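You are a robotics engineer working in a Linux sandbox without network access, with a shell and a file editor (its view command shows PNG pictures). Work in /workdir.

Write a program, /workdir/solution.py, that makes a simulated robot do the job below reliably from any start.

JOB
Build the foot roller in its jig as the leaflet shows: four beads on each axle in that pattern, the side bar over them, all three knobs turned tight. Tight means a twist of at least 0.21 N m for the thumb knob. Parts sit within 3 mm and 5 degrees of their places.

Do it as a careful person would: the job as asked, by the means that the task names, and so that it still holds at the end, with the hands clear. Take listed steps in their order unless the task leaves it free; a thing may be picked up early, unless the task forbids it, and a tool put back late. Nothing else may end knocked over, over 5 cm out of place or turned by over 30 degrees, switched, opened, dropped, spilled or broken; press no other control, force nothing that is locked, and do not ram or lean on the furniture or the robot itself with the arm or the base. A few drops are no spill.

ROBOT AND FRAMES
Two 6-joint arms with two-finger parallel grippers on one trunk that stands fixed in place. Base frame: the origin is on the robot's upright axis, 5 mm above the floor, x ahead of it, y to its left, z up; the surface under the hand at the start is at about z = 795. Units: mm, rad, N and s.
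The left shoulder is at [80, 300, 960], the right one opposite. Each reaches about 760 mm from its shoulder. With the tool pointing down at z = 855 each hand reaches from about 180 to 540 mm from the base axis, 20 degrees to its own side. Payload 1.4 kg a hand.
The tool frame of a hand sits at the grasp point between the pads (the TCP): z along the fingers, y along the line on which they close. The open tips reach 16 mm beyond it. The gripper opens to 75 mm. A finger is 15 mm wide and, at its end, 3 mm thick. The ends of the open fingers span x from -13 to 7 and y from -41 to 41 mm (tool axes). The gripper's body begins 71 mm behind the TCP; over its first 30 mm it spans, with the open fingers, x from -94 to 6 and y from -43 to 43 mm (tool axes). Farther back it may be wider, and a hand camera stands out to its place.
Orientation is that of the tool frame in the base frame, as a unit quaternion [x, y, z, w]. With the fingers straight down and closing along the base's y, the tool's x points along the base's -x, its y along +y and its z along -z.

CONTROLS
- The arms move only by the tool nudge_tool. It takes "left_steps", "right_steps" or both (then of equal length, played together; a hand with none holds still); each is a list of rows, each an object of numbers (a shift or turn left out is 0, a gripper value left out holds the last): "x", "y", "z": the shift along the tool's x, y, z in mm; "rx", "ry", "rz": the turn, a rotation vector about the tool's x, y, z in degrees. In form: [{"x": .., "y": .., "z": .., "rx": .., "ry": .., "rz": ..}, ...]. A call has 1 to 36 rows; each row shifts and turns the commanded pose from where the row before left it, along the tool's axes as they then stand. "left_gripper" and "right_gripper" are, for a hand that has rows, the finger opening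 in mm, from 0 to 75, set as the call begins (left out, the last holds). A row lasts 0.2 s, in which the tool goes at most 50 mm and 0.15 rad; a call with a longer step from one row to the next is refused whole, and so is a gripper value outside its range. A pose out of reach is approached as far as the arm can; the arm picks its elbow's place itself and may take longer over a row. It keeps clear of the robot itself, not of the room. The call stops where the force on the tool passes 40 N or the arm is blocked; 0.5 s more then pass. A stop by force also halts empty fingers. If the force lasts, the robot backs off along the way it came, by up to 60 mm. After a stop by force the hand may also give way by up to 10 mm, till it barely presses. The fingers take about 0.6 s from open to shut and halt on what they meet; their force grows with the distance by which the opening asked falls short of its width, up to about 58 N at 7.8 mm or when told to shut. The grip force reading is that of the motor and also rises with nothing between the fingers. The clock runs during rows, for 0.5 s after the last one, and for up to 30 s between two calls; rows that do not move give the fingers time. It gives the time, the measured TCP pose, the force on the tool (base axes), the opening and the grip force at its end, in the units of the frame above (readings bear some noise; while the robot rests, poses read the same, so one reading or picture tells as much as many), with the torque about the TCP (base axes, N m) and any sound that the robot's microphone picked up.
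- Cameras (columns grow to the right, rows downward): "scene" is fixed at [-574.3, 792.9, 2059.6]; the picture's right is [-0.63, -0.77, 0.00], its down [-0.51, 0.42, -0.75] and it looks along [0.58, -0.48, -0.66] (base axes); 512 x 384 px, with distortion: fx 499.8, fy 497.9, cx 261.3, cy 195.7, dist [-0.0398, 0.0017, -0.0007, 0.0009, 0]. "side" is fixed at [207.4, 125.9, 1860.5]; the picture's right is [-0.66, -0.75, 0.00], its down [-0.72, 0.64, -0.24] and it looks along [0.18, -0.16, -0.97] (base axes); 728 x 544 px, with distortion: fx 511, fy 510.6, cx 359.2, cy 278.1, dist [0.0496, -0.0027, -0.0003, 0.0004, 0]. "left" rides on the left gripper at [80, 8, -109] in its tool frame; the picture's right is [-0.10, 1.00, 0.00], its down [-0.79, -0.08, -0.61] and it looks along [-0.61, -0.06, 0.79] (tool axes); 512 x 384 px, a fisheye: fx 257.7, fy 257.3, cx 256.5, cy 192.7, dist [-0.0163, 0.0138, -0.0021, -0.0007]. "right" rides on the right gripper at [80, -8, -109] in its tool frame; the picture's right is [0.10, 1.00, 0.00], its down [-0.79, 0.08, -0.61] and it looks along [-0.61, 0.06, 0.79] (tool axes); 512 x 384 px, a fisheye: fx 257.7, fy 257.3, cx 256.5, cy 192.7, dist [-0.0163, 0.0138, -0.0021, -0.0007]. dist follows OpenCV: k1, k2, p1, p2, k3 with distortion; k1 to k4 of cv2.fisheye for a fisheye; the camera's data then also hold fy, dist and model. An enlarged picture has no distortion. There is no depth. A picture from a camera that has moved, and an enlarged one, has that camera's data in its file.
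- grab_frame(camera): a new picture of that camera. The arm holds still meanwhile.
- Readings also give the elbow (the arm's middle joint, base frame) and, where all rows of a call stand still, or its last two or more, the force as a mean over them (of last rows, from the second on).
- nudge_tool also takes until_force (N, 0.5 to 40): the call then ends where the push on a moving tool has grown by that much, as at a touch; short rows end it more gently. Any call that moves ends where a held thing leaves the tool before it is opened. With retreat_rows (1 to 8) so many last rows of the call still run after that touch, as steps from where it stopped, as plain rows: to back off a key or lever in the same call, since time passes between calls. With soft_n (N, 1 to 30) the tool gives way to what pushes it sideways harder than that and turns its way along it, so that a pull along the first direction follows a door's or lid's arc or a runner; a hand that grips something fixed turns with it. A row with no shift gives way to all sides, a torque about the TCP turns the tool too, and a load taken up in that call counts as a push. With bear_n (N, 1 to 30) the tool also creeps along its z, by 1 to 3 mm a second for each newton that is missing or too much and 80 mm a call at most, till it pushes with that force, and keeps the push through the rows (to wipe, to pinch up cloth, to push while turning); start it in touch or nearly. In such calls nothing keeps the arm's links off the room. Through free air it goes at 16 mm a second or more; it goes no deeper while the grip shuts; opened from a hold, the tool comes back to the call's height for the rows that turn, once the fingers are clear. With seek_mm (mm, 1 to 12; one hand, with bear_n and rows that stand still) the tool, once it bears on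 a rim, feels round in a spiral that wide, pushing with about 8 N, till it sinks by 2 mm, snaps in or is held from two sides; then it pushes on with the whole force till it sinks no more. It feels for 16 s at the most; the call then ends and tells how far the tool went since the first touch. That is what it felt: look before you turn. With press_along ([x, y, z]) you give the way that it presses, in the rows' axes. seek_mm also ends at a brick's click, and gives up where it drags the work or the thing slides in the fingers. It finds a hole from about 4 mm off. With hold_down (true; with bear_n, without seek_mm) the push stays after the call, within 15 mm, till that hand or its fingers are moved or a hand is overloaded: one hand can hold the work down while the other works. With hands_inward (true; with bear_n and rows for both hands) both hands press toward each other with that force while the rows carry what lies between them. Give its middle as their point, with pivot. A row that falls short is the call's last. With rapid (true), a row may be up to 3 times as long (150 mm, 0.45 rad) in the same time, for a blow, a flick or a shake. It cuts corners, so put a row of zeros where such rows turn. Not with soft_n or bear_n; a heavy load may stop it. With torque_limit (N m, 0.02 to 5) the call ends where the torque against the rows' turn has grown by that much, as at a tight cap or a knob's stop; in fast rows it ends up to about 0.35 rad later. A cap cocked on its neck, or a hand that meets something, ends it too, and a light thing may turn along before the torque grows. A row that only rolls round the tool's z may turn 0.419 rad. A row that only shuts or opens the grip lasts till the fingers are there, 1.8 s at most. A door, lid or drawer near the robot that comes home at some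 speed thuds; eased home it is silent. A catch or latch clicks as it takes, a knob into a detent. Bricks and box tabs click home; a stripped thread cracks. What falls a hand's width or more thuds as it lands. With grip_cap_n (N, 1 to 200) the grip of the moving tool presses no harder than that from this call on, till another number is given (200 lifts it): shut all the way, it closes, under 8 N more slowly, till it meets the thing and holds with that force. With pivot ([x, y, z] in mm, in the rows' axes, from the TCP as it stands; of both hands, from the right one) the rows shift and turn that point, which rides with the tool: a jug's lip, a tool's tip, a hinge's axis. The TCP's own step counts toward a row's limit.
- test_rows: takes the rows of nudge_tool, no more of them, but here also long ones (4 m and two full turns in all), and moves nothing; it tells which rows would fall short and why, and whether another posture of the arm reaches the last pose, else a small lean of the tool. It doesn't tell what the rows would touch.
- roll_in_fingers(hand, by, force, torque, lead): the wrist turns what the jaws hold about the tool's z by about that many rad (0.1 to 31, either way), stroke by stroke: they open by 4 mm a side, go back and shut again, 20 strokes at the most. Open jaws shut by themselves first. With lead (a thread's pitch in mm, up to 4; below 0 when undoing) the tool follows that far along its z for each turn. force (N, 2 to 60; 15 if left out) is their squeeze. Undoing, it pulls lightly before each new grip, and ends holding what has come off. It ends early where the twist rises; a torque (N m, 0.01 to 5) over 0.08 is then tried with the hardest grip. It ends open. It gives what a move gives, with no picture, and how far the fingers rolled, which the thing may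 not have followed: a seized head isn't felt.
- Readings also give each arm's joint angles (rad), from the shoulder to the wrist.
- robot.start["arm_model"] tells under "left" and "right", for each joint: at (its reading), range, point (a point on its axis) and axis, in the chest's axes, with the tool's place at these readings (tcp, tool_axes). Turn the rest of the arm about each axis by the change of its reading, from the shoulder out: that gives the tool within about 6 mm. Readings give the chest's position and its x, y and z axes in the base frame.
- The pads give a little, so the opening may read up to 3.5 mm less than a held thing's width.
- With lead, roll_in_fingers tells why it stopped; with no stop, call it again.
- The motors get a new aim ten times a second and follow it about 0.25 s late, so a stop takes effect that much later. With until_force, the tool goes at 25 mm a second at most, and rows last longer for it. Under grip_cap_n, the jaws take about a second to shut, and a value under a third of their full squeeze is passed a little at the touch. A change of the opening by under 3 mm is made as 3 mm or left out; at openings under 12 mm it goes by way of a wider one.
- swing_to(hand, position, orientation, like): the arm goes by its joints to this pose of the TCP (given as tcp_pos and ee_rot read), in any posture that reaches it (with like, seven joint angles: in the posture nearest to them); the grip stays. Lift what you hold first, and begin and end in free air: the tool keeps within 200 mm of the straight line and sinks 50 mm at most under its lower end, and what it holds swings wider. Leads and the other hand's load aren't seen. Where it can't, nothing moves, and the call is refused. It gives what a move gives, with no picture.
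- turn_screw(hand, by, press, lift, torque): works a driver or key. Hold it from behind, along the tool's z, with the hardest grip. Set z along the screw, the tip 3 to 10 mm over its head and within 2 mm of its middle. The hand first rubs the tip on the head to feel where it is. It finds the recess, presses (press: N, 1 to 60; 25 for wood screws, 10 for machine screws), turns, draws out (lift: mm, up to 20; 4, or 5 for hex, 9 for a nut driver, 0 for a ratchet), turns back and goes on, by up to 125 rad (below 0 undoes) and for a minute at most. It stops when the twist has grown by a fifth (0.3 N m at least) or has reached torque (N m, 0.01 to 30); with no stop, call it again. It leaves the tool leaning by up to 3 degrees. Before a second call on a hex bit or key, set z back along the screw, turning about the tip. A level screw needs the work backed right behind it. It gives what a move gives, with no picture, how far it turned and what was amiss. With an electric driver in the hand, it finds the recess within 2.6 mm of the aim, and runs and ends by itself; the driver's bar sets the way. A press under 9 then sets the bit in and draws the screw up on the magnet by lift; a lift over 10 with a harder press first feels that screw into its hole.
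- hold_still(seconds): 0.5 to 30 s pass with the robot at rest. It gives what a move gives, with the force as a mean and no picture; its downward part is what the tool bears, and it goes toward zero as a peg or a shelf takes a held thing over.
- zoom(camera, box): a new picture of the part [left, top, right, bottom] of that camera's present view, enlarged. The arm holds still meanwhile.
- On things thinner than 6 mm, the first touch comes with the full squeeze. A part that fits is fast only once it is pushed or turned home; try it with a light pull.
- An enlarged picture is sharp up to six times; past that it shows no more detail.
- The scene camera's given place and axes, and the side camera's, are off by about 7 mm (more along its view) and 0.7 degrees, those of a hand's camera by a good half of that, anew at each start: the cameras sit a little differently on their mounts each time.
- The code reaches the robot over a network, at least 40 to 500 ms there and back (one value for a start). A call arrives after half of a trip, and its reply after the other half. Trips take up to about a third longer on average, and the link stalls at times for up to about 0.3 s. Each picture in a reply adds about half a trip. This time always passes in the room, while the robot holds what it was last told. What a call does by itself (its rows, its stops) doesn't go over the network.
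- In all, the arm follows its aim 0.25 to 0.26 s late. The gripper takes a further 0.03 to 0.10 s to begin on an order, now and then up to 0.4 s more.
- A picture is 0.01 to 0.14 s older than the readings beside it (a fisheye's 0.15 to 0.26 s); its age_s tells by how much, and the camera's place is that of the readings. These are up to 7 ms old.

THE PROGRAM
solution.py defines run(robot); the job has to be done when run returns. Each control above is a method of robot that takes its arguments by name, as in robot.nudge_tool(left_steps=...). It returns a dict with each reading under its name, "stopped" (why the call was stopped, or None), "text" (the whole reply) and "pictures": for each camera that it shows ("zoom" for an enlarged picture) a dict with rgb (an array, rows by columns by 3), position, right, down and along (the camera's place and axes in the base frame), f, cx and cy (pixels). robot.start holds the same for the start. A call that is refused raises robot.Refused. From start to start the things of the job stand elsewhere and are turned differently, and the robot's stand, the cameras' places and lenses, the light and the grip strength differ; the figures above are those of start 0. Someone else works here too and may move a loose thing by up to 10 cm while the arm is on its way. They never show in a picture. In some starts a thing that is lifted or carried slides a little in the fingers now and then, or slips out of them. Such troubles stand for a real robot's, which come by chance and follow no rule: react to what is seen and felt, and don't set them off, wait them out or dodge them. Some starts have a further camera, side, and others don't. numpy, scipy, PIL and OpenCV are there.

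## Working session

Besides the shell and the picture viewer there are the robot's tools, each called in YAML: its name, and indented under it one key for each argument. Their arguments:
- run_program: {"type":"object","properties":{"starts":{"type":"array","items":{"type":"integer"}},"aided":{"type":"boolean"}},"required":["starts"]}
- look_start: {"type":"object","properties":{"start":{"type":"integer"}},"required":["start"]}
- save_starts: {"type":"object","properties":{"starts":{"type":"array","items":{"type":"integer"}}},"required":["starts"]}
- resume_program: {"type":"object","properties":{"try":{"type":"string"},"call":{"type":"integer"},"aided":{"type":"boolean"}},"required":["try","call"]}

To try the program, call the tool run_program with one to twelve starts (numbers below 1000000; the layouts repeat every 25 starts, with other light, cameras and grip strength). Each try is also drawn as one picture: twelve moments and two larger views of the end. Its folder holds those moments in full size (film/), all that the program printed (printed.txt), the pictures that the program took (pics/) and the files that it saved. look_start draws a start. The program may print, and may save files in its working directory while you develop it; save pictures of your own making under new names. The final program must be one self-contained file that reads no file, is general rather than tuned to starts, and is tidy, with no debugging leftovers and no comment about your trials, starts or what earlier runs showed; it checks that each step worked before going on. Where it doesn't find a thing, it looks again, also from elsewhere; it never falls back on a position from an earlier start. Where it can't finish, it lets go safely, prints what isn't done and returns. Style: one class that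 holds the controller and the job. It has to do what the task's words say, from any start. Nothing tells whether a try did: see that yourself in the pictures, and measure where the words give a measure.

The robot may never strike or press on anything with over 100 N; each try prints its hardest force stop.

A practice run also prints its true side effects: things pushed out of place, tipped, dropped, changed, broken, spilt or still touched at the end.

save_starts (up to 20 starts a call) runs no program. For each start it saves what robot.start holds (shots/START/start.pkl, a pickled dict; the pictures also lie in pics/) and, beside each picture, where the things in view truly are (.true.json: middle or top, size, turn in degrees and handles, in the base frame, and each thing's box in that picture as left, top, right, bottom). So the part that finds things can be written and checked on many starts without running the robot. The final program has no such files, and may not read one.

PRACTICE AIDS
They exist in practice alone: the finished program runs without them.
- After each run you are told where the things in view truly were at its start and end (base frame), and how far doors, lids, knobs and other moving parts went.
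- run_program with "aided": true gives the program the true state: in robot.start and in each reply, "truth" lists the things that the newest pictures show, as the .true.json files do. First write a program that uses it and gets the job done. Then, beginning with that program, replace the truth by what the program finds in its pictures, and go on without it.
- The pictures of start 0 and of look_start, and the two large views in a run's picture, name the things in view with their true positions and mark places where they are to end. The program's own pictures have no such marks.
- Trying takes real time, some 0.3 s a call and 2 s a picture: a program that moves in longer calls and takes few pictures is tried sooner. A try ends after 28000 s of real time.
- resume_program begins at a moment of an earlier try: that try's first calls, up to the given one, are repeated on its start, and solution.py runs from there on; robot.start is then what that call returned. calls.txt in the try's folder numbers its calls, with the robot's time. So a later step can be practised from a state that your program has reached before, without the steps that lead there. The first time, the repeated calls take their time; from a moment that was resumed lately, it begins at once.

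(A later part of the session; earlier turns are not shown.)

run_program:
  starts: [0,1,3,5,8,12,15,18,19,20,22,23]
  aided: true

```text
start 0: the program ran to its end; ended at 168 s after 121 calls; force stops 0; side effects: none; picture: runs/008_start0/film.png
truly, at the start (base frame, mm): grooved roller bead middle [558.0, -206.0, 814.0], turned -113.0 degrees; knobbly roller bead middle [506.0, 197.0, 817.0], turned -85.0 degrees; knobbly roller bead middle [333.0, -276.0, 817.0], turned -88.0 degrees; grooved roller bead middle [271.0, 151.0, 817.0], turned -112.0 degrees; smooth roller bead middle [421.0, 322.0, 808.0], turned -29.0 degrees; grooved roller bead middle [409.0, -342.0, 815.0], turned 134.0 degrees; grooved roller bead middle [269.0, 252.0, 817.0], turned -108.0 degrees; smooth roller bead middle [325.0, -347.0, 814.0], turned -60.0 degrees; grooved roller bead middle [305.0, -188.0, 817.0], turned -21.0 degrees; knobbly roller bead middle [536.0, -316.0, 817.0], turned 11.0 degrees; knobbly roller bead middle [350.0, 104.0, 817.0], turned 116.0 degrees; grooved roller bead middle [346.0, 280.0, 813.0], turned -62.0 degrees; roller side bar middle [368.0, -35.0, 820.0], turned -88.0 degrees; thumb knob middle [284.0, -105.0, 816.0], turned -1.0 degrees; thumb knob middle [418.0, 133.0, 816.0], turned -145.0 degrees; thumb knob middle [281.0, 80.0, 816.0], turned -168.0 degrees
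truly, at the end (base frame, mm): grooved roller bead middle [558.0, -206.0, 814.0], turned -113.0 degrees; knobbly roller bead middle [506.0, 197.0, 817.0], turned -85.0 degrees; knobbly roller bead middle [333.0, -276.0, 817.0], turned -88.0 degrees; grooved roller bead middle [271.0, 151.0, 817.0], turned -112.0 degrees; smooth roller bead middle [421.0, 322.0, 808.0], turned -29.0 degrees; grooved roller bead middle [409.0, -342.0, 815.0], turned 134.0 degrees; grooved roller bead middle [269.0, 252.0, 817.0], turned -108.0 degrees; smooth roller bead middle [325.0, -347.0, 814.0], turned -60.0 degrees; grooved roller bead middle [305.0, -188.0, 817.0], turned -21.0 degrees; knobbly roller bead middle [536.0, -316.0, 817.0], turned 11.0 degrees; knobbly roller bead middle [350.0, 104.0, 817.0], turned 116.0 degrees; grooved roller bead middle [346.0, 280.0, 813.0], turned -62.0 degrees; roller side bar middle [368.0, -35.0, 820.0], turned -88.0 degrees; thumb knob middle [284.0, -105.0, 816.0], turned -1.0 degrees; thumb knob middle [418.0, 133.0, 816.0], turned -145.0 degrees; thumb knob middle [281.0, 80.0, 816.0], turned -168.0 degrees

start 1: the program ran to its end; ended at 181 s after 115 calls; force stops 0; side effects: none; picture: runs/008_start1/film.png
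truly, at the start (base frame, mm): grooved roller bead middle [411.0, -191.0, 830.0], turned -89.0 degrees; knobbly roller bead middle [474.0, 114.0, 830.0], turned -156.0 degrees; knobbly roller bead middle [317.0, -299.0, 830.0], turned -48.0 degrees; grooved roller bead middle [554.0, 191.0, 826.0], turned -168.0 degrees; smooth roller bead middle [487.0, 268.0, 830.0], turned -48.0 degrees; grooved roller bead middle [402.0, -338.0, 826.0], turned -41.0 degrees; grooved roller bead middle [410.0, 284.0, 827.0], turned -68.0 degrees; smooth roller bead middle [499.0, -277.0, 830.0], turned 157.0 degrees; grooved roller bead middle [344.0, -204.0, 830.0], turned 35.0 degrees; knobbly roller bead middle [491.0, -189.0, 830.0], turned -89.0 degrees; knobbly roller bead middle [397.0, 118.0, 830.0], turned -176.0 degrees; grooved roller bead middle [339.0, 218.0, 830.0], turned 65.0 degrees; roller side bar middle [370.0, -27.0, 833.0], turned -89.0 degrees; thumb knob middle [256.0, 48.0, 821.0], turned 75.0 degrees; thumb knob middle [278.0, -118.0, 828.0], turned -151.0 degrees; thumb knob middle [304.0, 132.0, 828.0], turned -37.0 degrees
truly, at the end (base frame, mm): grooved roller bead middle [411.0, -191.0, 830.0], turned -89.0 degrees; knobbly roller bead middle [474.0, 114.0, 830.0], turned -156.0 degrees; knobbly roller bead middle [317.0, -299.0, 830.0], turned -48.0 degrees; grooved roller bead middle [554.0, 191.0, 826.0], turned -168.0 degrees; smooth roller bead middle [487.0, 268.0, 830.0], turned -48.0 degrees; grooved roller bead middle [402.0, -338.0, 826.0], turned -41.0 degrees; grooved roller bead middle [410.0, 284.0, 827.0], turned -68.0 degrees; smooth roller bead middle [499.0, -277.0, 830.0], turned 157.0 degrees; grooved roller bead middle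 [344.0, -204.0, 830.0], turned 35.0 degrees; knobbly roller bead middle [491.0, -189.0, 830.0], turned -89.0 degrees; knobbly roller bead middle [397.0, 118.0, 830.0], turned -176.0 degrees; grooved roller bead middle [339.0, 218.0, 830.0], turned 65.0 degrees; roller side bar middle [370.0, -27.0, 833.0], turned -89.0 degrees; thumb knob middle [256.0, 48.0, 821.0], turned 75.0 degrees; thumb knob middle [278.0, -118.0, 828.0], turned -151.0 degrees; thumb knob middle [304.0, 132.0, 828.0], turned -37.0 degrees

start 3: the program ran to its end; ended at 182 s after 118 calls; force stops 0; side effects: none; picture: runs/008_start3/film.png
truly, at the start (base frame, mm): grooved roller bead middle [532.0, -321.0, 827.0], turned 86.0 degrees; knobbly roller bead middle [569.0, -98.0, 822.0], turned -7.0 degrees; knobbly roller bead middle [297.0, -328.0, 827.0], turned 43.0 degrees; grooved roller bead middle [337.0, 130.0, 827.0], turned 175.0 degrees; smooth roller bead middle [408.0, 271.0, 818.0], turned -112.0 degrees; grooved roller bead middle [451.0, -348.0, 827.0], turned 57.0 degrees; grooved roller bead middle [271.0, 180.0, 824.0], turned 111.0 degrees; smooth roller bead middle [363.0, -421.0, 818.0], turned 40.0 degrees; grooved roller bead middle [337.0, -223.0, 827.0], turned -90.0 degrees; knobbly roller bead middle [560.0, -223.0, 824.0], turned 150.0 degrees; knobbly roller bead middle [272.0, 36.0, 824.0], turned 60.0 degrees; grooved roller bead middle [320.0, 250.0, 824.0], turned -180.0 degrees; roller side bar middle [378.0, -58.0, 830.0], turned -90.0 degrees; thumb knob middle [546.0, 49.0, 825.0], turned -102.0 degrees; thumb knob middle [265.0, 104.0, 816.0], turned 9.0 degrees; thumb knob middle [405.0, -191.0, 825.0], turned 178.0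 degrees
truly, at the end (base frame, mm): grooved roller bead middle [532.0, -321.0, 827.0], turned 86.0 degrees; knobbly roller bead middle [569.0, -98.0, 822.0], turned -7.0 degrees; knobbly roller bead middle [297.0, -328.0, 827.0], turned 43.0 degrees; grooved roller bead middle [337.0, 130.0, 827.0], turned 175.0 degrees; smooth roller bead middle [408.0, 271.0, 818.0], turned -112.0 degrees; grooved roller bead middle [451.0, -348.0, 827.0], turned 57.0 degrees; grooved roller bead middle [271.0, 180.0, 824.0], turned 111.0 degrees; smooth roller bead middle [363.0, -421.0, 818.0], turned 40.0 degrees; grooved roller bead middle [337.0, -223.0, 827.0], turned -90.0 degrees; knobbly roller bead middle [560.0, -223.0, 824.0], turned 150.0 degrees; knobbly roller bead middle [272.0, 36.0, 824.0], turned 60.0 degrees; grooved roller bead middle [320.0, 250.0, 824.0], turned -180.0 degrees; roller side bar middle [378.0, -58.0, 830.0], turned -90.0 degrees; thumb knob middle [546.0, 49.0, 825.0], turned -102.0 degrees; thumb knob middle [265.0, 104.0, 816.0], turned 9.0 degrees; thumb knob middle [405.0, -191.0, 825.0], turned 178.0 degrees

start 5: the program ran to its end; ended at 184 s after 121 calls; force stops 0; side effects: none; picture: runs/008_start5/film.png
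truly, at the start (base frame, mm): grooved roller bead middle [492.0, -212.0, 822.0], turned -90.0 degrees; knobbly roller bead middle [637.0, 105.0, 819.0], turned -80.0 degrees; knobbly roller bead middle [358.0, -333.0, 822.0], turned 84.0 degrees; grooved roller bead middle [413.0, 118.0, 822.0], turned -90.0 degrees; smooth roller bead middle [569.0, 220.0, 822.0], turned 172.0 degrees; grooved roller bead middle [486.0, -393.0, 813.0], turned 105.0 degrees; grooved roller bead middle [538.0, 301.0, 813.0], turned 153.0 degrees; smooth roller bead middle [572.0, -288.0, 822.0], turned -90.0 degrees; grooved roller bead middle [350.0, -227.0, 820.0], turned -73.0 degrees; knobbly roller bead middle [367.0, -115.0, 822.0], turned 108.0 degrees; knobbly roller bead middle [537.0, 119.0, 822.0], turned -150.0 degrees; grooved roller bead middle [355.0, 258.0, 818.0], turned 85.0 degrees; roller side bar middle [455.0, -47.0, 825.0], turned -90.0 degrees; thumb knob middle [347.0, -7.0, 811.0], turned -2.0 degrees; thumb knob middle [347.0, 106.0, 812.0], turned 67.0 degrees; thumb knob middle [495.0, -270.0, 820.0], turned -89.0 degrees
truly, at the end (base frame, mm): grooved roller bead middle [492.0, -212.0, 822.0], turned -90.0 degrees; knobbly roller bead middle [637.0, 105.0, 819.0], turned -80.0 degrees; knobbly roller bead middle [358.0, -333.0, 822.0], turned 84.0 degrees; grooved roller bead middle [413.0, 118.0, 822.0], turned -90.0 degrees; smooth roller bead middle [569.0, 220.0, 822.0], turned 172.0 degrees; grooved roller bead middle [486.0, -393.0, 813.0], turned 105.0 degrees; grooved roller bead middle [538.0, 301.0, 813.0], turned 153.0 degrees; smooth roller bead middle [572.0, -288.0, 822.0], turned -90.0 degrees; grooved roller bead middle [350.0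, -227.0, 820.0], turned -73.0 degrees; knobbly roller bead middle [367.0, -115.0, 822.0], turned 108.0 degrees; knobbly roller bead middle [537.0, 119.0, 822.0], turned -150.0 degrees; grooved roller bead middle [355.0, 258.0, 818.0], turned 85.0 degrees; roller side bar middle [455.0, -47.0, 825.0], turned -90.0 degrees; thumb knob middle [347.0, -7.0, 811.0], turned -2.0 degrees; thumb knob middle [347.0, 106.0, 812.0], turned 67.0 degrees; thumb knob middle [495.0, -270.0, 820.0], turned -89.0 degrees

start 8: the program ran to its end; ended at 157 s after 118 calls; force stops 0; side effects: none; picture: runs/008_start8/film.png
truly, at the start (base frame, mm): grooved roller bead middle [235.0, -99.0, 812.0], turned 42.0 degrees; knobbly roller bead middle [495.0, 165.0, 814.0], turned 92.0 degrees; knobbly roller bead middle [225.0, -243.0, 809.0], turned 49.0 degrees; grooved roller bead middle [258.0, 167.0, 814.0], turned -172.0 degrees; smooth roller bead middle [417.0, 241.0, 814.0], turned -48.0 degrees; grooved roller bead middle [328.0, -328.0, 810.0], turned 148.0 degrees; grooved roller bead middle [271.0, 293.0, 811.0], turned -79.0 degrees; smooth roller bead middle [424.0, -326.0, 810.0], turned 42.0 degrees; grooved roller bead middle [305.0, -183.0, 814.0], turned 100.0 degrees; knobbly roller bead middle [525.0, -242.0, 810.0], turned -86.0 degrees; knobbly roller bead middle [375.0, 151.0, 814.0], turned -90.0 degrees; grooved roller bead middle [349.0, 248.0, 814.0], turned 1.0 degrees; roller side bar middle [338.0, -14.0, 817.0], turned -90.0 degrees; thumb knob middle [501.0, 78.0, 812.0], turned 67.0 degrees; thumb knob middle [409.0, -142.0, 812.0], turned -170.0 degrees; thumb knob middle [224.0, -174.0, 806.0], turned -91.0 degrees
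truly, at the end (base frame, mm): grooved roller bead middle [235.0, -99.0, 812.0], turned 42.0 degrees; knobbly roller bead middle [495.0, 165.0, 814.0], turned 92.0 degrees; knobbly roller bead middle [225.0, -243.0, 809.0], turned 49.0 degrees; grooved roller bead middle [258.0, 167.0, 814.0], turned -172.0 degrees; smooth roller bead middle [417.0, 241.0, 814.0], turned -48.0 degrees; grooved roller bead middle [328.0, -328.0, 810.0], turned 148.0 degrees; grooved roller bead middle [271.0, 293.0, 811.0], turned -79.0 degrees; smooth roller bead middle [424.0, -326.0, 810.0], turned 42.0 degrees; grooved roller bead middle [305.0, -183.0, 814.0], turned 100.0 degrees; knobbly roller bead middle [525.0, -242.0, 810.0], turned -86.0 degrees; knobbly roller bead middle [375.0, 151.0, 814.0], turned -90.0 degrees; grooved roller bead middle [349.0, 248.0, 814.0], turned 1.0 degrees; roller side bar middle [338.0, -14.0, 817.0], turned -90.0 degrees; thumb knob middle [501.0, 78.0, 812.0], turned 67.0 degrees; thumb knob middle [409.0, -142.0, 812.0], turned -170.0 degrees; thumb knob middle [224.0, -174.0, 806.0], turned -91.0 degrees

start 12: the program ran to its end; ended at 176 s after 115 calls; force stops 0; side effects: none; picture: runs/008_start12/film.png
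truly, at the start (base frame, mm): grooved roller bead middle [444.0, -184.0, 832.0], turned -62.0 degrees; knobbly roller bead middle [636.0, 151.0, 832.0], turned -114.0 degrees; knobbly roller bead middle [475.0, -375.0, 823.0], turned 4.0 degrees; grooved roller bead middle [619.0, 248.0, 832.0], turned 168.0 degrees; smooth roller bead middle [523.0, 417.0, 823.0], turned -18.0 degrees; grooved roller bead middle [469.0, -281.0, 832.0], turned -6.0 degrees; grooved roller bead middle [531.0, 342.0, 823.0], turned -140.0 degrees; smooth roller bead middle [331.0, -213.0, 828.0], turned -137.0 degrees; grooved roller bead middle [381.0, -106.0, 832.0], turned -75.0 degrees; knobbly roller bead middle [630.0, -148.0, 829.0], turned 22.0 degrees; knobbly roller bead middle [505.0, 174.0, 832.0], turned -93.0 degrees; grooved roller bead middle [460.0, 325.0, 828.0], turned 104.0 degrees; roller side bar middle [457.0, 12.0, 835.0], turned -93.0 degrees; thumb knob middle [363.0, 43.0, 830.0], turned 32.0 degrees; thumb knob middle [398.0, 155.0, 830.0], turned 52.0 degrees; thumb knob middle [548.0, -171.0, 830.0], turned 64.0 degrees
truly, at the end (base frame, mm): grooved roller bead middle [444.0, -184.0, 832.0], turned -62.0 degrees; knobbly roller bead middle [636.0, 151.0, 832.0], turned -114.0 degrees; knobbly roller bead middle [475.0, -375.0, 823.0], turned 4.0 degrees; grooved roller bead middle [619.0, 248.0, 832.0], turned 168.0 degrees; smooth roller bead middle [523.0, 417.0, 823.0], turned -18.0 degrees; grooved roller bead middle [469.0, -281.0, 832.0], turned -6.0 degrees; grooved roller bead middle [531.0, 342.0, 823.0], turned -140.0 degrees; smooth roller bead middle [331.0, -213.0, 828.0], turned -137.0 degrees; grooved roller bead middle [381.0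, -106.0, 832.0], turned -75.0 degrees; knobbly roller bead middle [630.0, -148.0, 829.0], turned 22.0 degrees; knobbly roller bead middle [505.0, 174.0, 832.0], turned -93.0 degrees; grooved roller bead middle [460.0, 325.0, 828.0], turned 104.0 degrees; roller side bar middle [457.0, 12.0, 835.0], turned -93.0 degrees; thumb knob middle [363.0, 43.0, 830.0], turned 32.0 degrees; thumb knob middle [398.0, 155.0, 830.0], turned 52.0 degrees; thumb knob middle [548.0, -171.0, 830.0], turned 64.0 degrees

start 15: the program ran to its end; ended at 166 s after 118 calls; force stops 0; side effects: none; picture: runs/008_start15/film.png
truly, at the start (base frame, mm): grooved roller bead middle [233.0, -229.0, 812.0], turned 55.0 degrees; knobbly roller bead middle [510.0, 72.0, 816.0], turned 171.0 degrees; knobbly roller bead middle [392.0, -381.0, 812.0], turned 1.0 degrees; grooved roller bead middle [325.0, 93.0, 816.0], turned 20.0 degrees; smooth roller bead middle [432.0, 145.0, 816.0], turned 138.0 degrees; grooved roller bead middle [308.0, -355.0, 816.0], turned 47.0 degrees; grooved roller bead middle [458.0, 221.0, 816.0], turned -74.0 degrees; smooth roller bead middle [474.0, -345.0, 816.0], turned 121.0 degrees; grooved roller bead middle [239.0, -49.0, 812.0], turned -117.0 degrees; knobbly roller bead middle [534.0, -244.0, 812.0], turned 43.0 degrees; knobbly roller bead middle [535.0, 152.0, 813.0], turned -95.0 degrees; grooved roller bead middle [319.0, 245.0, 813.0], turned 146.0 degrees; roller side bar middle [349.0, -68.0, 819.0], turned -91.0 degrees; thumb knob middle [245.0, 92.0, 806.0], turned 71.0 degrees; thumb knob middle [369.0, -220.0, 815.0], turned 36.0 degrees; thumb knob middle [240.0, -134.0, 806.0], turned -18.0 degrees
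truly, at the end (base frame, mm): grooved roller bead middle [233.0, -229.0, 812.0], turned 55.0 degrees; knobbly roller bead middle [510.0, 72.0, 816.0], turned 171.0 degrees; knobbly roller bead middle [392.0, -381.0, 812.0], turned 1.0 degrees; grooved roller bead middle [325.0, 93.0, 816.0], turned 20.0 degrees; smooth roller bead middle [432.0, 145.0, 816.0], turned 138.0 degrees; grooved roller bead middle [308.0, -355.0, 816.0], turned 47.0 degrees; grooved roller bead middle [458.0, 221.0, 816.0], turned -74.0 degrees; smooth roller bead middle [474.0, -345.0, 816.0], turned 121.0 degrees; grooved roller bead middle [239.0, -49.0, 812.0], turned -117.0 degrees; knobbly roller bead middle [534.0, -244.0, 812.0], turned 43.0 degrees; knobbly roller bead middle [535.0, 152.0, 813.0], turned -95.0 degrees; grooved roller bead middle [319.0, 245.0, 813.0], turned 146.0 degrees; roller side bar middle [349.0, -68.0, 819.0], turned -91.0 degrees; thumb knob middle [245.0, 92.0, 806.0], turned 71.0 degrees; thumb knob middle [369.0, -220.0, 815.0], turned 36.0 degrees; thumb knob middle [240.0, -134.0, 806.0], turned -18.0 degrees

start 18: the program ran to its end; ended at 214 s after 121 calls; force stops 0; side effects: none; picture: runs/008_start18/film.png
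truly, at the start (base frame, mm): grooved roller bead middle [350.0, -291.0, 827.0], turned 100.0 degrees; knobbly roller bead middle [529.0, 65.0, 825.0], turned 16.0 degrees; knobbly roller bead middle [399.0, -468.0, 818.0], turned 0.0 degrees; grooved roller bead middle [274.0, 65.0, 827.0], turned 83.0 degrees; smooth roller bead middle [458.0, 197.0, 827.0], turned 72.0 degrees; grooved roller bead middle [280.0, -359.0, 827.0], turned -134.0 degrees; grooved roller bead middle [232.0, 146.0, 818.0], turned -160.0 degrees; smooth roller bead middle [349.0, -399.0, 823.0], turned -167.0 degrees; grooved roller bead middle [241.0, -219.0, 825.0], turned -6.0 degrees; knobbly roller bead middle [526.0, -270.0, 824.0], turned -46.0 degrees; knobbly roller bead middle [396.0, 60.0, 827.0], turned -156.0 degrees; grooved roller bead middle [282.0, 237.0, 818.0], turned 150.0 degrees; roller side bar middle [347.0, -85.0, 830.0], turned -91.0 degrees; thumb knob middle [276.0, -18.0, 826.0], turned -91.0 degrees; thumb knob middle [275.0, -84.0, 826.0], turned -91.0 degrees; thumb knob middle [236.0, -161.0, 817.0], turned 45.0 degrees
truly, at the end (base frame, mm): grooved roller bead middle [350.0, -291.0, 827.0], turned 100.0 degrees; knobbly roller bead middle [529.0, 65.0, 825.0], turned 16.0 degrees; knobbly roller bead middle [399.0, -468.0, 818.0], turned 0.0 degrees; grooved roller bead middle [274.0, 65.0, 827.0], turned 83.0 degrees; smooth roller bead middle [458.0, 197.0, 827.0], turned 72.0 degrees; grooved roller bead middle [280.0, -359.0, 827.0], turned -134.0 degrees; grooved roller bead middle [232.0, 146.0, 818.0], turned -160.0 degrees; smooth roller bead middle [349.0, -399.0, 823.0], turned -167.0 degrees; grooved roller bead middle [241.0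, -219.0, 825.0], turned -6.0 degrees; knobbly roller bead middle [526.0, -270.0, 824.0], turned -46.0 degrees; knobbly roller bead middle [396.0, 60.0, 827.0], turned -156.0 degrees; grooved roller bead middle [282.0, 237.0, 818.0], turned 150.0 degrees; roller side bar middle [347.0, -85.0, 830.0], turned -91.0 degrees; thumb knob middle [276.0, -18.0, 826.0], turned -91.0 degrees; thumb knob middle [275.0, -84.0, 826.0], turned -91.0 degrees; thumb knob middle [236.0, -161.0, 817.0], turned 45.0 degrees

start 19: the program ran to its end; ended at 178 s after 121 calls; force stops 0; side effects: none; picture: runs/008_start19/film.png
truly, at the start (base frame, mm): grooved roller bead middle [417.0, -336.0, 813.0], turned 144.0 degrees; knobbly roller bead middle [511.0, 6.0, 813.0], turned -92.0 degrees; knobbly roller bead middle [300.0, -418.0, 813.0], turned -92.0 degrees; grooved roller bead middle [287.0, -17.0, 813.0], turned -158.0 degrees; smooth roller bead middle [493.0, 78.0, 813.0], turned 85.0 degrees; grooved roller bead middle [398.0, -498.0, 804.0], turned 160.0 degrees; grooved roller bead middle [346.0, 136.0, 813.0], turned -133.0 degrees; smooth roller bead middle [295.0, -530.0, 804.0], turned -173.0 degrees; grooved roller bead middle [255.0, -284.0, 813.0], turned -110.0 degrees; knobbly roller bead middle [525.0, -375.0, 810.0], turned 98.0 degrees; knobbly roller bead middle [419.0, 6.0, 813.0], turned -96.0 degrees; grooved roller bead middle [478.0, 153.0, 809.0], turned -178.0 degrees; roller side bar middle [363.0, -153.0, 816.0], turned -96.0 degrees; thumb knob middle [299.0, -80.0, 812.0], turned -96.0 degrees; thumb knob middle [291.0, -145.0, 812.0], turned -96.0 degrees; thumb knob middle [332.0, -294.0, 812.0], turned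 -67.0 degrees
truly, at the end (base frame, mm): grooved roller bead middle [417.0, -336.0, 813.0], turned 144.0 degrees; knobbly roller bead middle [511.0, 6.0, 813.0], turned -92.0 degrees; knobbly roller bead middle [300.0, -418.0, 813.0], turned -92.0 degrees; grooved roller bead middle [287.0, -17.0, 813.0], turned -158.0 degrees; smooth roller bead middle [493.0, 78.0, 813.0], turned 85.0 degrees; grooved roller bead middle [398.0, -498.0, 804.0], turned 160.0 degrees; grooved roller bead middle [346.0, 136.0, 813.0], turned -133.0 degrees; smooth roller bead middle [295.0, -530.0, 804.0], turned -173.0 degrees; grooved roller bead middle [255.0, -284.0, 813.0], turned -110.0 degrees; knobbly roller bead middle [525.0, -375.0, 810.0], turned 98.0 degrees; knobbly roller bead middle [419.0, 6.0, 813.0], turned -96.0 degrees; grooved roller bead middle [478.0, 153.0, 809.0], turned -178.0 degrees; roller side bar middle [363.0, -153.0, 816.0], turned -96.0 degrees; thumb knob middle [299.0, -80.0, 812.0], turned -96.0 degrees; thumb knob middle [291.0, -145.0, 812.0], turned -96.0 degrees; thumb knob middle [332.0, -294.0, 812.0], turned -67.0 degrees

start 20: the program ran to its end; ended at 155 s after 118 calls; force stops 0; side effects: none; picture: runs/008_start20/film.png
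truly, at the start (base frame, mm): grooved roller bead middle [591.0, -201.0, 820.0], turned -23.0 degrees; knobbly roller bead middle [506.0, 21.0, 824.0], turned 1.0 degrees; knobbly roller bead middle [370.0, -474.0, 815.0], turned 90.0 degrees; grooved roller bead middle [342.0, 9.0, 824.0], turned 170.0 degrees; smooth roller bead middle [459.0, 84.0, 824.0], turned -69.0 degrees; grooved roller bead middle [452.0, -464.0, 815.0], turned 176.0 degrees; grooved roller bead middle [326.0, 121.0, 824.0], turned 95.0 degrees; smooth roller bead middle [378.0, -387.0, 824.0], turned -101.0 degrees; grooved roller bead middle [332.0, -282.0, 824.0], turned -128.0 degrees; knobbly roller bead middle [546.0, -337.0, 824.0], turned 92.0 degrees; knobbly roller bead middle [588.0, -17.0, 821.0], turned 2.0 degrees; grooved roller bead middle [422.0, 265.0, 815.0], turned -100.0 degrees; roller side bar middle [404.0, -113.0, 827.0], turned -91.0 degrees; thumb knob middle [298.0, 63.0, 813.0], turned 180.0 degrees; thumb knob middle [335.0, -225.0, 822.0], turned 179.0 degrees; thumb knob middle [296.0, -144.0, 815.0], turned -51.0 degrees
truly, at the end (base frame, mm): grooved roller bead middle [591.0, -201.0, 820.0], turned -23.0 degrees; knobbly roller bead middle [506.0, 21.0, 824.0], turned 1.0 degrees; knobbly roller bead middle [370.0, -474.0, 815.0], turned 90.0 degrees; grooved roller bead middle [342.0, 9.0, 824.0], turned 170.0 degrees; smooth roller bead middle [459.0, 84.0, 824.0], turned -69.0 degrees; grooved roller bead middle [452.0, -464.0, 815.0], turned 176.0 degrees; grooved roller bead middle [326.0, 121.0, 824.0], turned 95.0 degrees; smooth roller bead middle [378.0, -387.0, 824.0], turned -101.0 degrees; grooved roller bead middle [332.0, -282.0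, 824.0], turned -128.0 degrees; knobbly roller bead middle [546.0, -337.0, 824.0], turned 92.0 degrees; knobbly roller bead middle [588.0, -17.0, 821.0], turned 2.0 degrees; grooved roller bead middle [422.0, 265.0, 815.0], turned -100.0 degrees; roller side bar middle [404.0, -113.0, 827.0], turned -91.0 degrees; thumb knob middle [298.0, 63.0, 813.0], turned 180.0 degrees; thumb knob middle [335.0, -225.0, 822.0], turned 179.0 degrees; thumb knob middle [296.0, -144.0, 815.0], turned -51.0 degrees

start 22: the program ran to its end; ended at 178 s after 121 calls; force stops 0; side effects: none; picture: runs/008_start22/film.png
truly, at the start (base frame, mm): grooved roller bead middle [557.0, -83.0, 815.0], turned 29.0 degrees; knobbly roller bead middle [512.0, 264.0, 818.0], turned -132.0 degrees; knobbly roller bead middle [307.0, -170.0, 818.0], turned -77.0 degrees; grooved roller bead middle [405.0, 245.0, 818.0], turned 90.0 degrees; smooth roller bead middle [373.0, 415.0, 809.0], turned 132.0 degrees; grooved roller bead middle [329.0, -315.0, 809.0], turned 104.0 degrees; grooved roller bead middle [289.0, 313.0, 818.0], turned -113.0 degrees; smooth roller bead middle [403.0, -217.0, 818.0], turned -162.0 degrees; grooved roller bead middle [264.0, 128.0, 818.0], turned -68.0 degrees; knobbly roller bead middle [302.0, -105.0, 818.0], turned 109.0 degrees; knobbly roller bead middle [500.0, 362.0, 818.0], turned -139.0 degrees; grooved roller bead middle [382.0, 302.0, 818.0], turned -86.0 degrees; roller side bar middle [377.0, 59.0, 821.0], turned -93.0 degrees; thumb knob middle [252.0, 234.0, 817.0], turned -20.0 degrees; thumb knob middle [398.0, -76.0, 817.0], turned 38.0 degrees; thumb knob middle [292.0, 63.0, 817.0], turned -56.0 degrees
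truly, at the end (base frame, mm): grooved roller bead middle [557.0, -83.0, 815.0], turned 29.0 degrees; knobbly roller bead middle [512.0, 264.0, 818.0], turned -132.0 degrees; knobbly roller bead middle [307.0, -170.0, 818.0], turned -77.0 degrees; grooved roller bead middle [405.0, 245.0, 818.0], turned 90.0 degrees; smooth roller bead middle [373.0, 415.0, 809.0], turned 132.0 degrees; grooved roller bead middle [329.0, -315.0, 809.0], turned 104.0 degrees; grooved roller bead middle [289.0, 313.0, 818.0], turned -113.0 degrees; smooth roller bead middle [403.0, -217.0, 818.0], turned -162.0 degrees; grooved roller bead middle [264.0, 128.0, 818.0], turned -68.0 degrees; knobbly roller bead middle [302.0, -105.0, 818.0], turned 109.0 degrees; knobbly roller bead middle [500.0, 362.0, 818.0], turned -139.0 degrees; grooved roller bead middle [382.0, 302.0, 818.0], turned -86.0 degrees; roller side bar middle [377.0, 59.0, 821.0], turned -93.0 degrees; thumb knob middle [252.0, 234.0, 817.0], turned -20.0 degrees; thumb knob middle [398.0, -76.0, 817.0], turned 38.0 degrees; thumb knob middle [292.0, 63.0, 817.0], turned -56.0 degrees

start 23: the program ran to its end; ended at 171 s after 121 calls; force stops 0; side effects: none; picture: runs/008_start23/film.png
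truly, at the start (base frame, mm): grooved roller bead middle [530.0, -203.0, 820.0], turned -86.0 degrees; knobbly roller bead middle [647.0, 232.0, 816.0], turned 104.0 degrees; knobbly roller bead middle [454.0, -342.0, 820.0], turned 55.0 degrees; grooved roller bead middle [387.0, 120.0, 820.0], turned 115.0 degrees; smooth roller bead middle [540.0, 219.0, 820.0], turned -107.0 degrees; grooved roller bead middle [516.0, -280.0, 820.0], turned 96.0 degrees; grooved roller bead middle [366.0, 232.0, 820.0], turned -87.0 degrees; smooth roller bead middle [628.0, -303.0, 820.0], turned -25.0 degrees; grooved roller bead middle [390.0, -240.0, 818.0], turned -62.0 degrees; knobbly roller bead middle [679.0, -180.0, 815.0], turned 89.0 degrees; knobbly roller bead middle [650.0, 138.0, 817.0], turned 7.0 degrees; grooved roller bead middle [487.0, 298.0, 811.0], turned -76.0 degrees; roller side bar middle [442.0, -131.0, 815.0], turned -2.0 degrees; thumb knob middle [404.0, 20.0, 818.0], turned -86.0 degrees; thumb knob middle [386.0, -27.0, 818.0], turned 80.0 degrees; thumb knob middle [475.0, 150.0, 818.0], turned 12.0 degrees
truly, at the end (base frame, mm): grooved roller bead middle [530.0, -203.0, 820.0], turned -86.0 degrees; knobbly roller bead middle [647.0, 232.0, 816.0], turned 104.0 degrees; knobbly roller bead middle [454.0, -342.0, 820.0], turned 55.0 degrees; grooved roller bead middle [387.0, 120.0, 820.0], turned 115.0 degrees; smooth roller bead middle [540.0, 219.0, 820.0], turned -107.0 degrees; grooved roller bead middle [516.0, -280.0, 820.0], turned 96.0 degrees; grooved roller bead middle [366.0, 232.0, 820.0], turned -87.0 degrees; smooth roller bead middle [628.0, -303.0, 820.0], turned -25.0 degrees; grooved roller bead middle [390.0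, -240.0, 818.0], turned -62.0 degrees; knobbly roller bead middle [679.0, -180.0, 815.0], turned 89.0 degrees; knobbly roller bead middle [650.0, 138.0, 817.0], turned 7.0 degrees; grooved roller bead middle [487.0, 298.0, 811.0], turned -76.0 degrees; roller side bar middle [442.0, -131.0, 815.0], turned -2.0 degrees; thumb knob middle [404.0, 20.0, 818.0], turned -86.0 degrees; thumb knob middle [386.0, -27.0, 818.0], turned 80.0 degrees; thumb knob middle [475.0, 150.0, 818.0], turned 12.0 degrees
```

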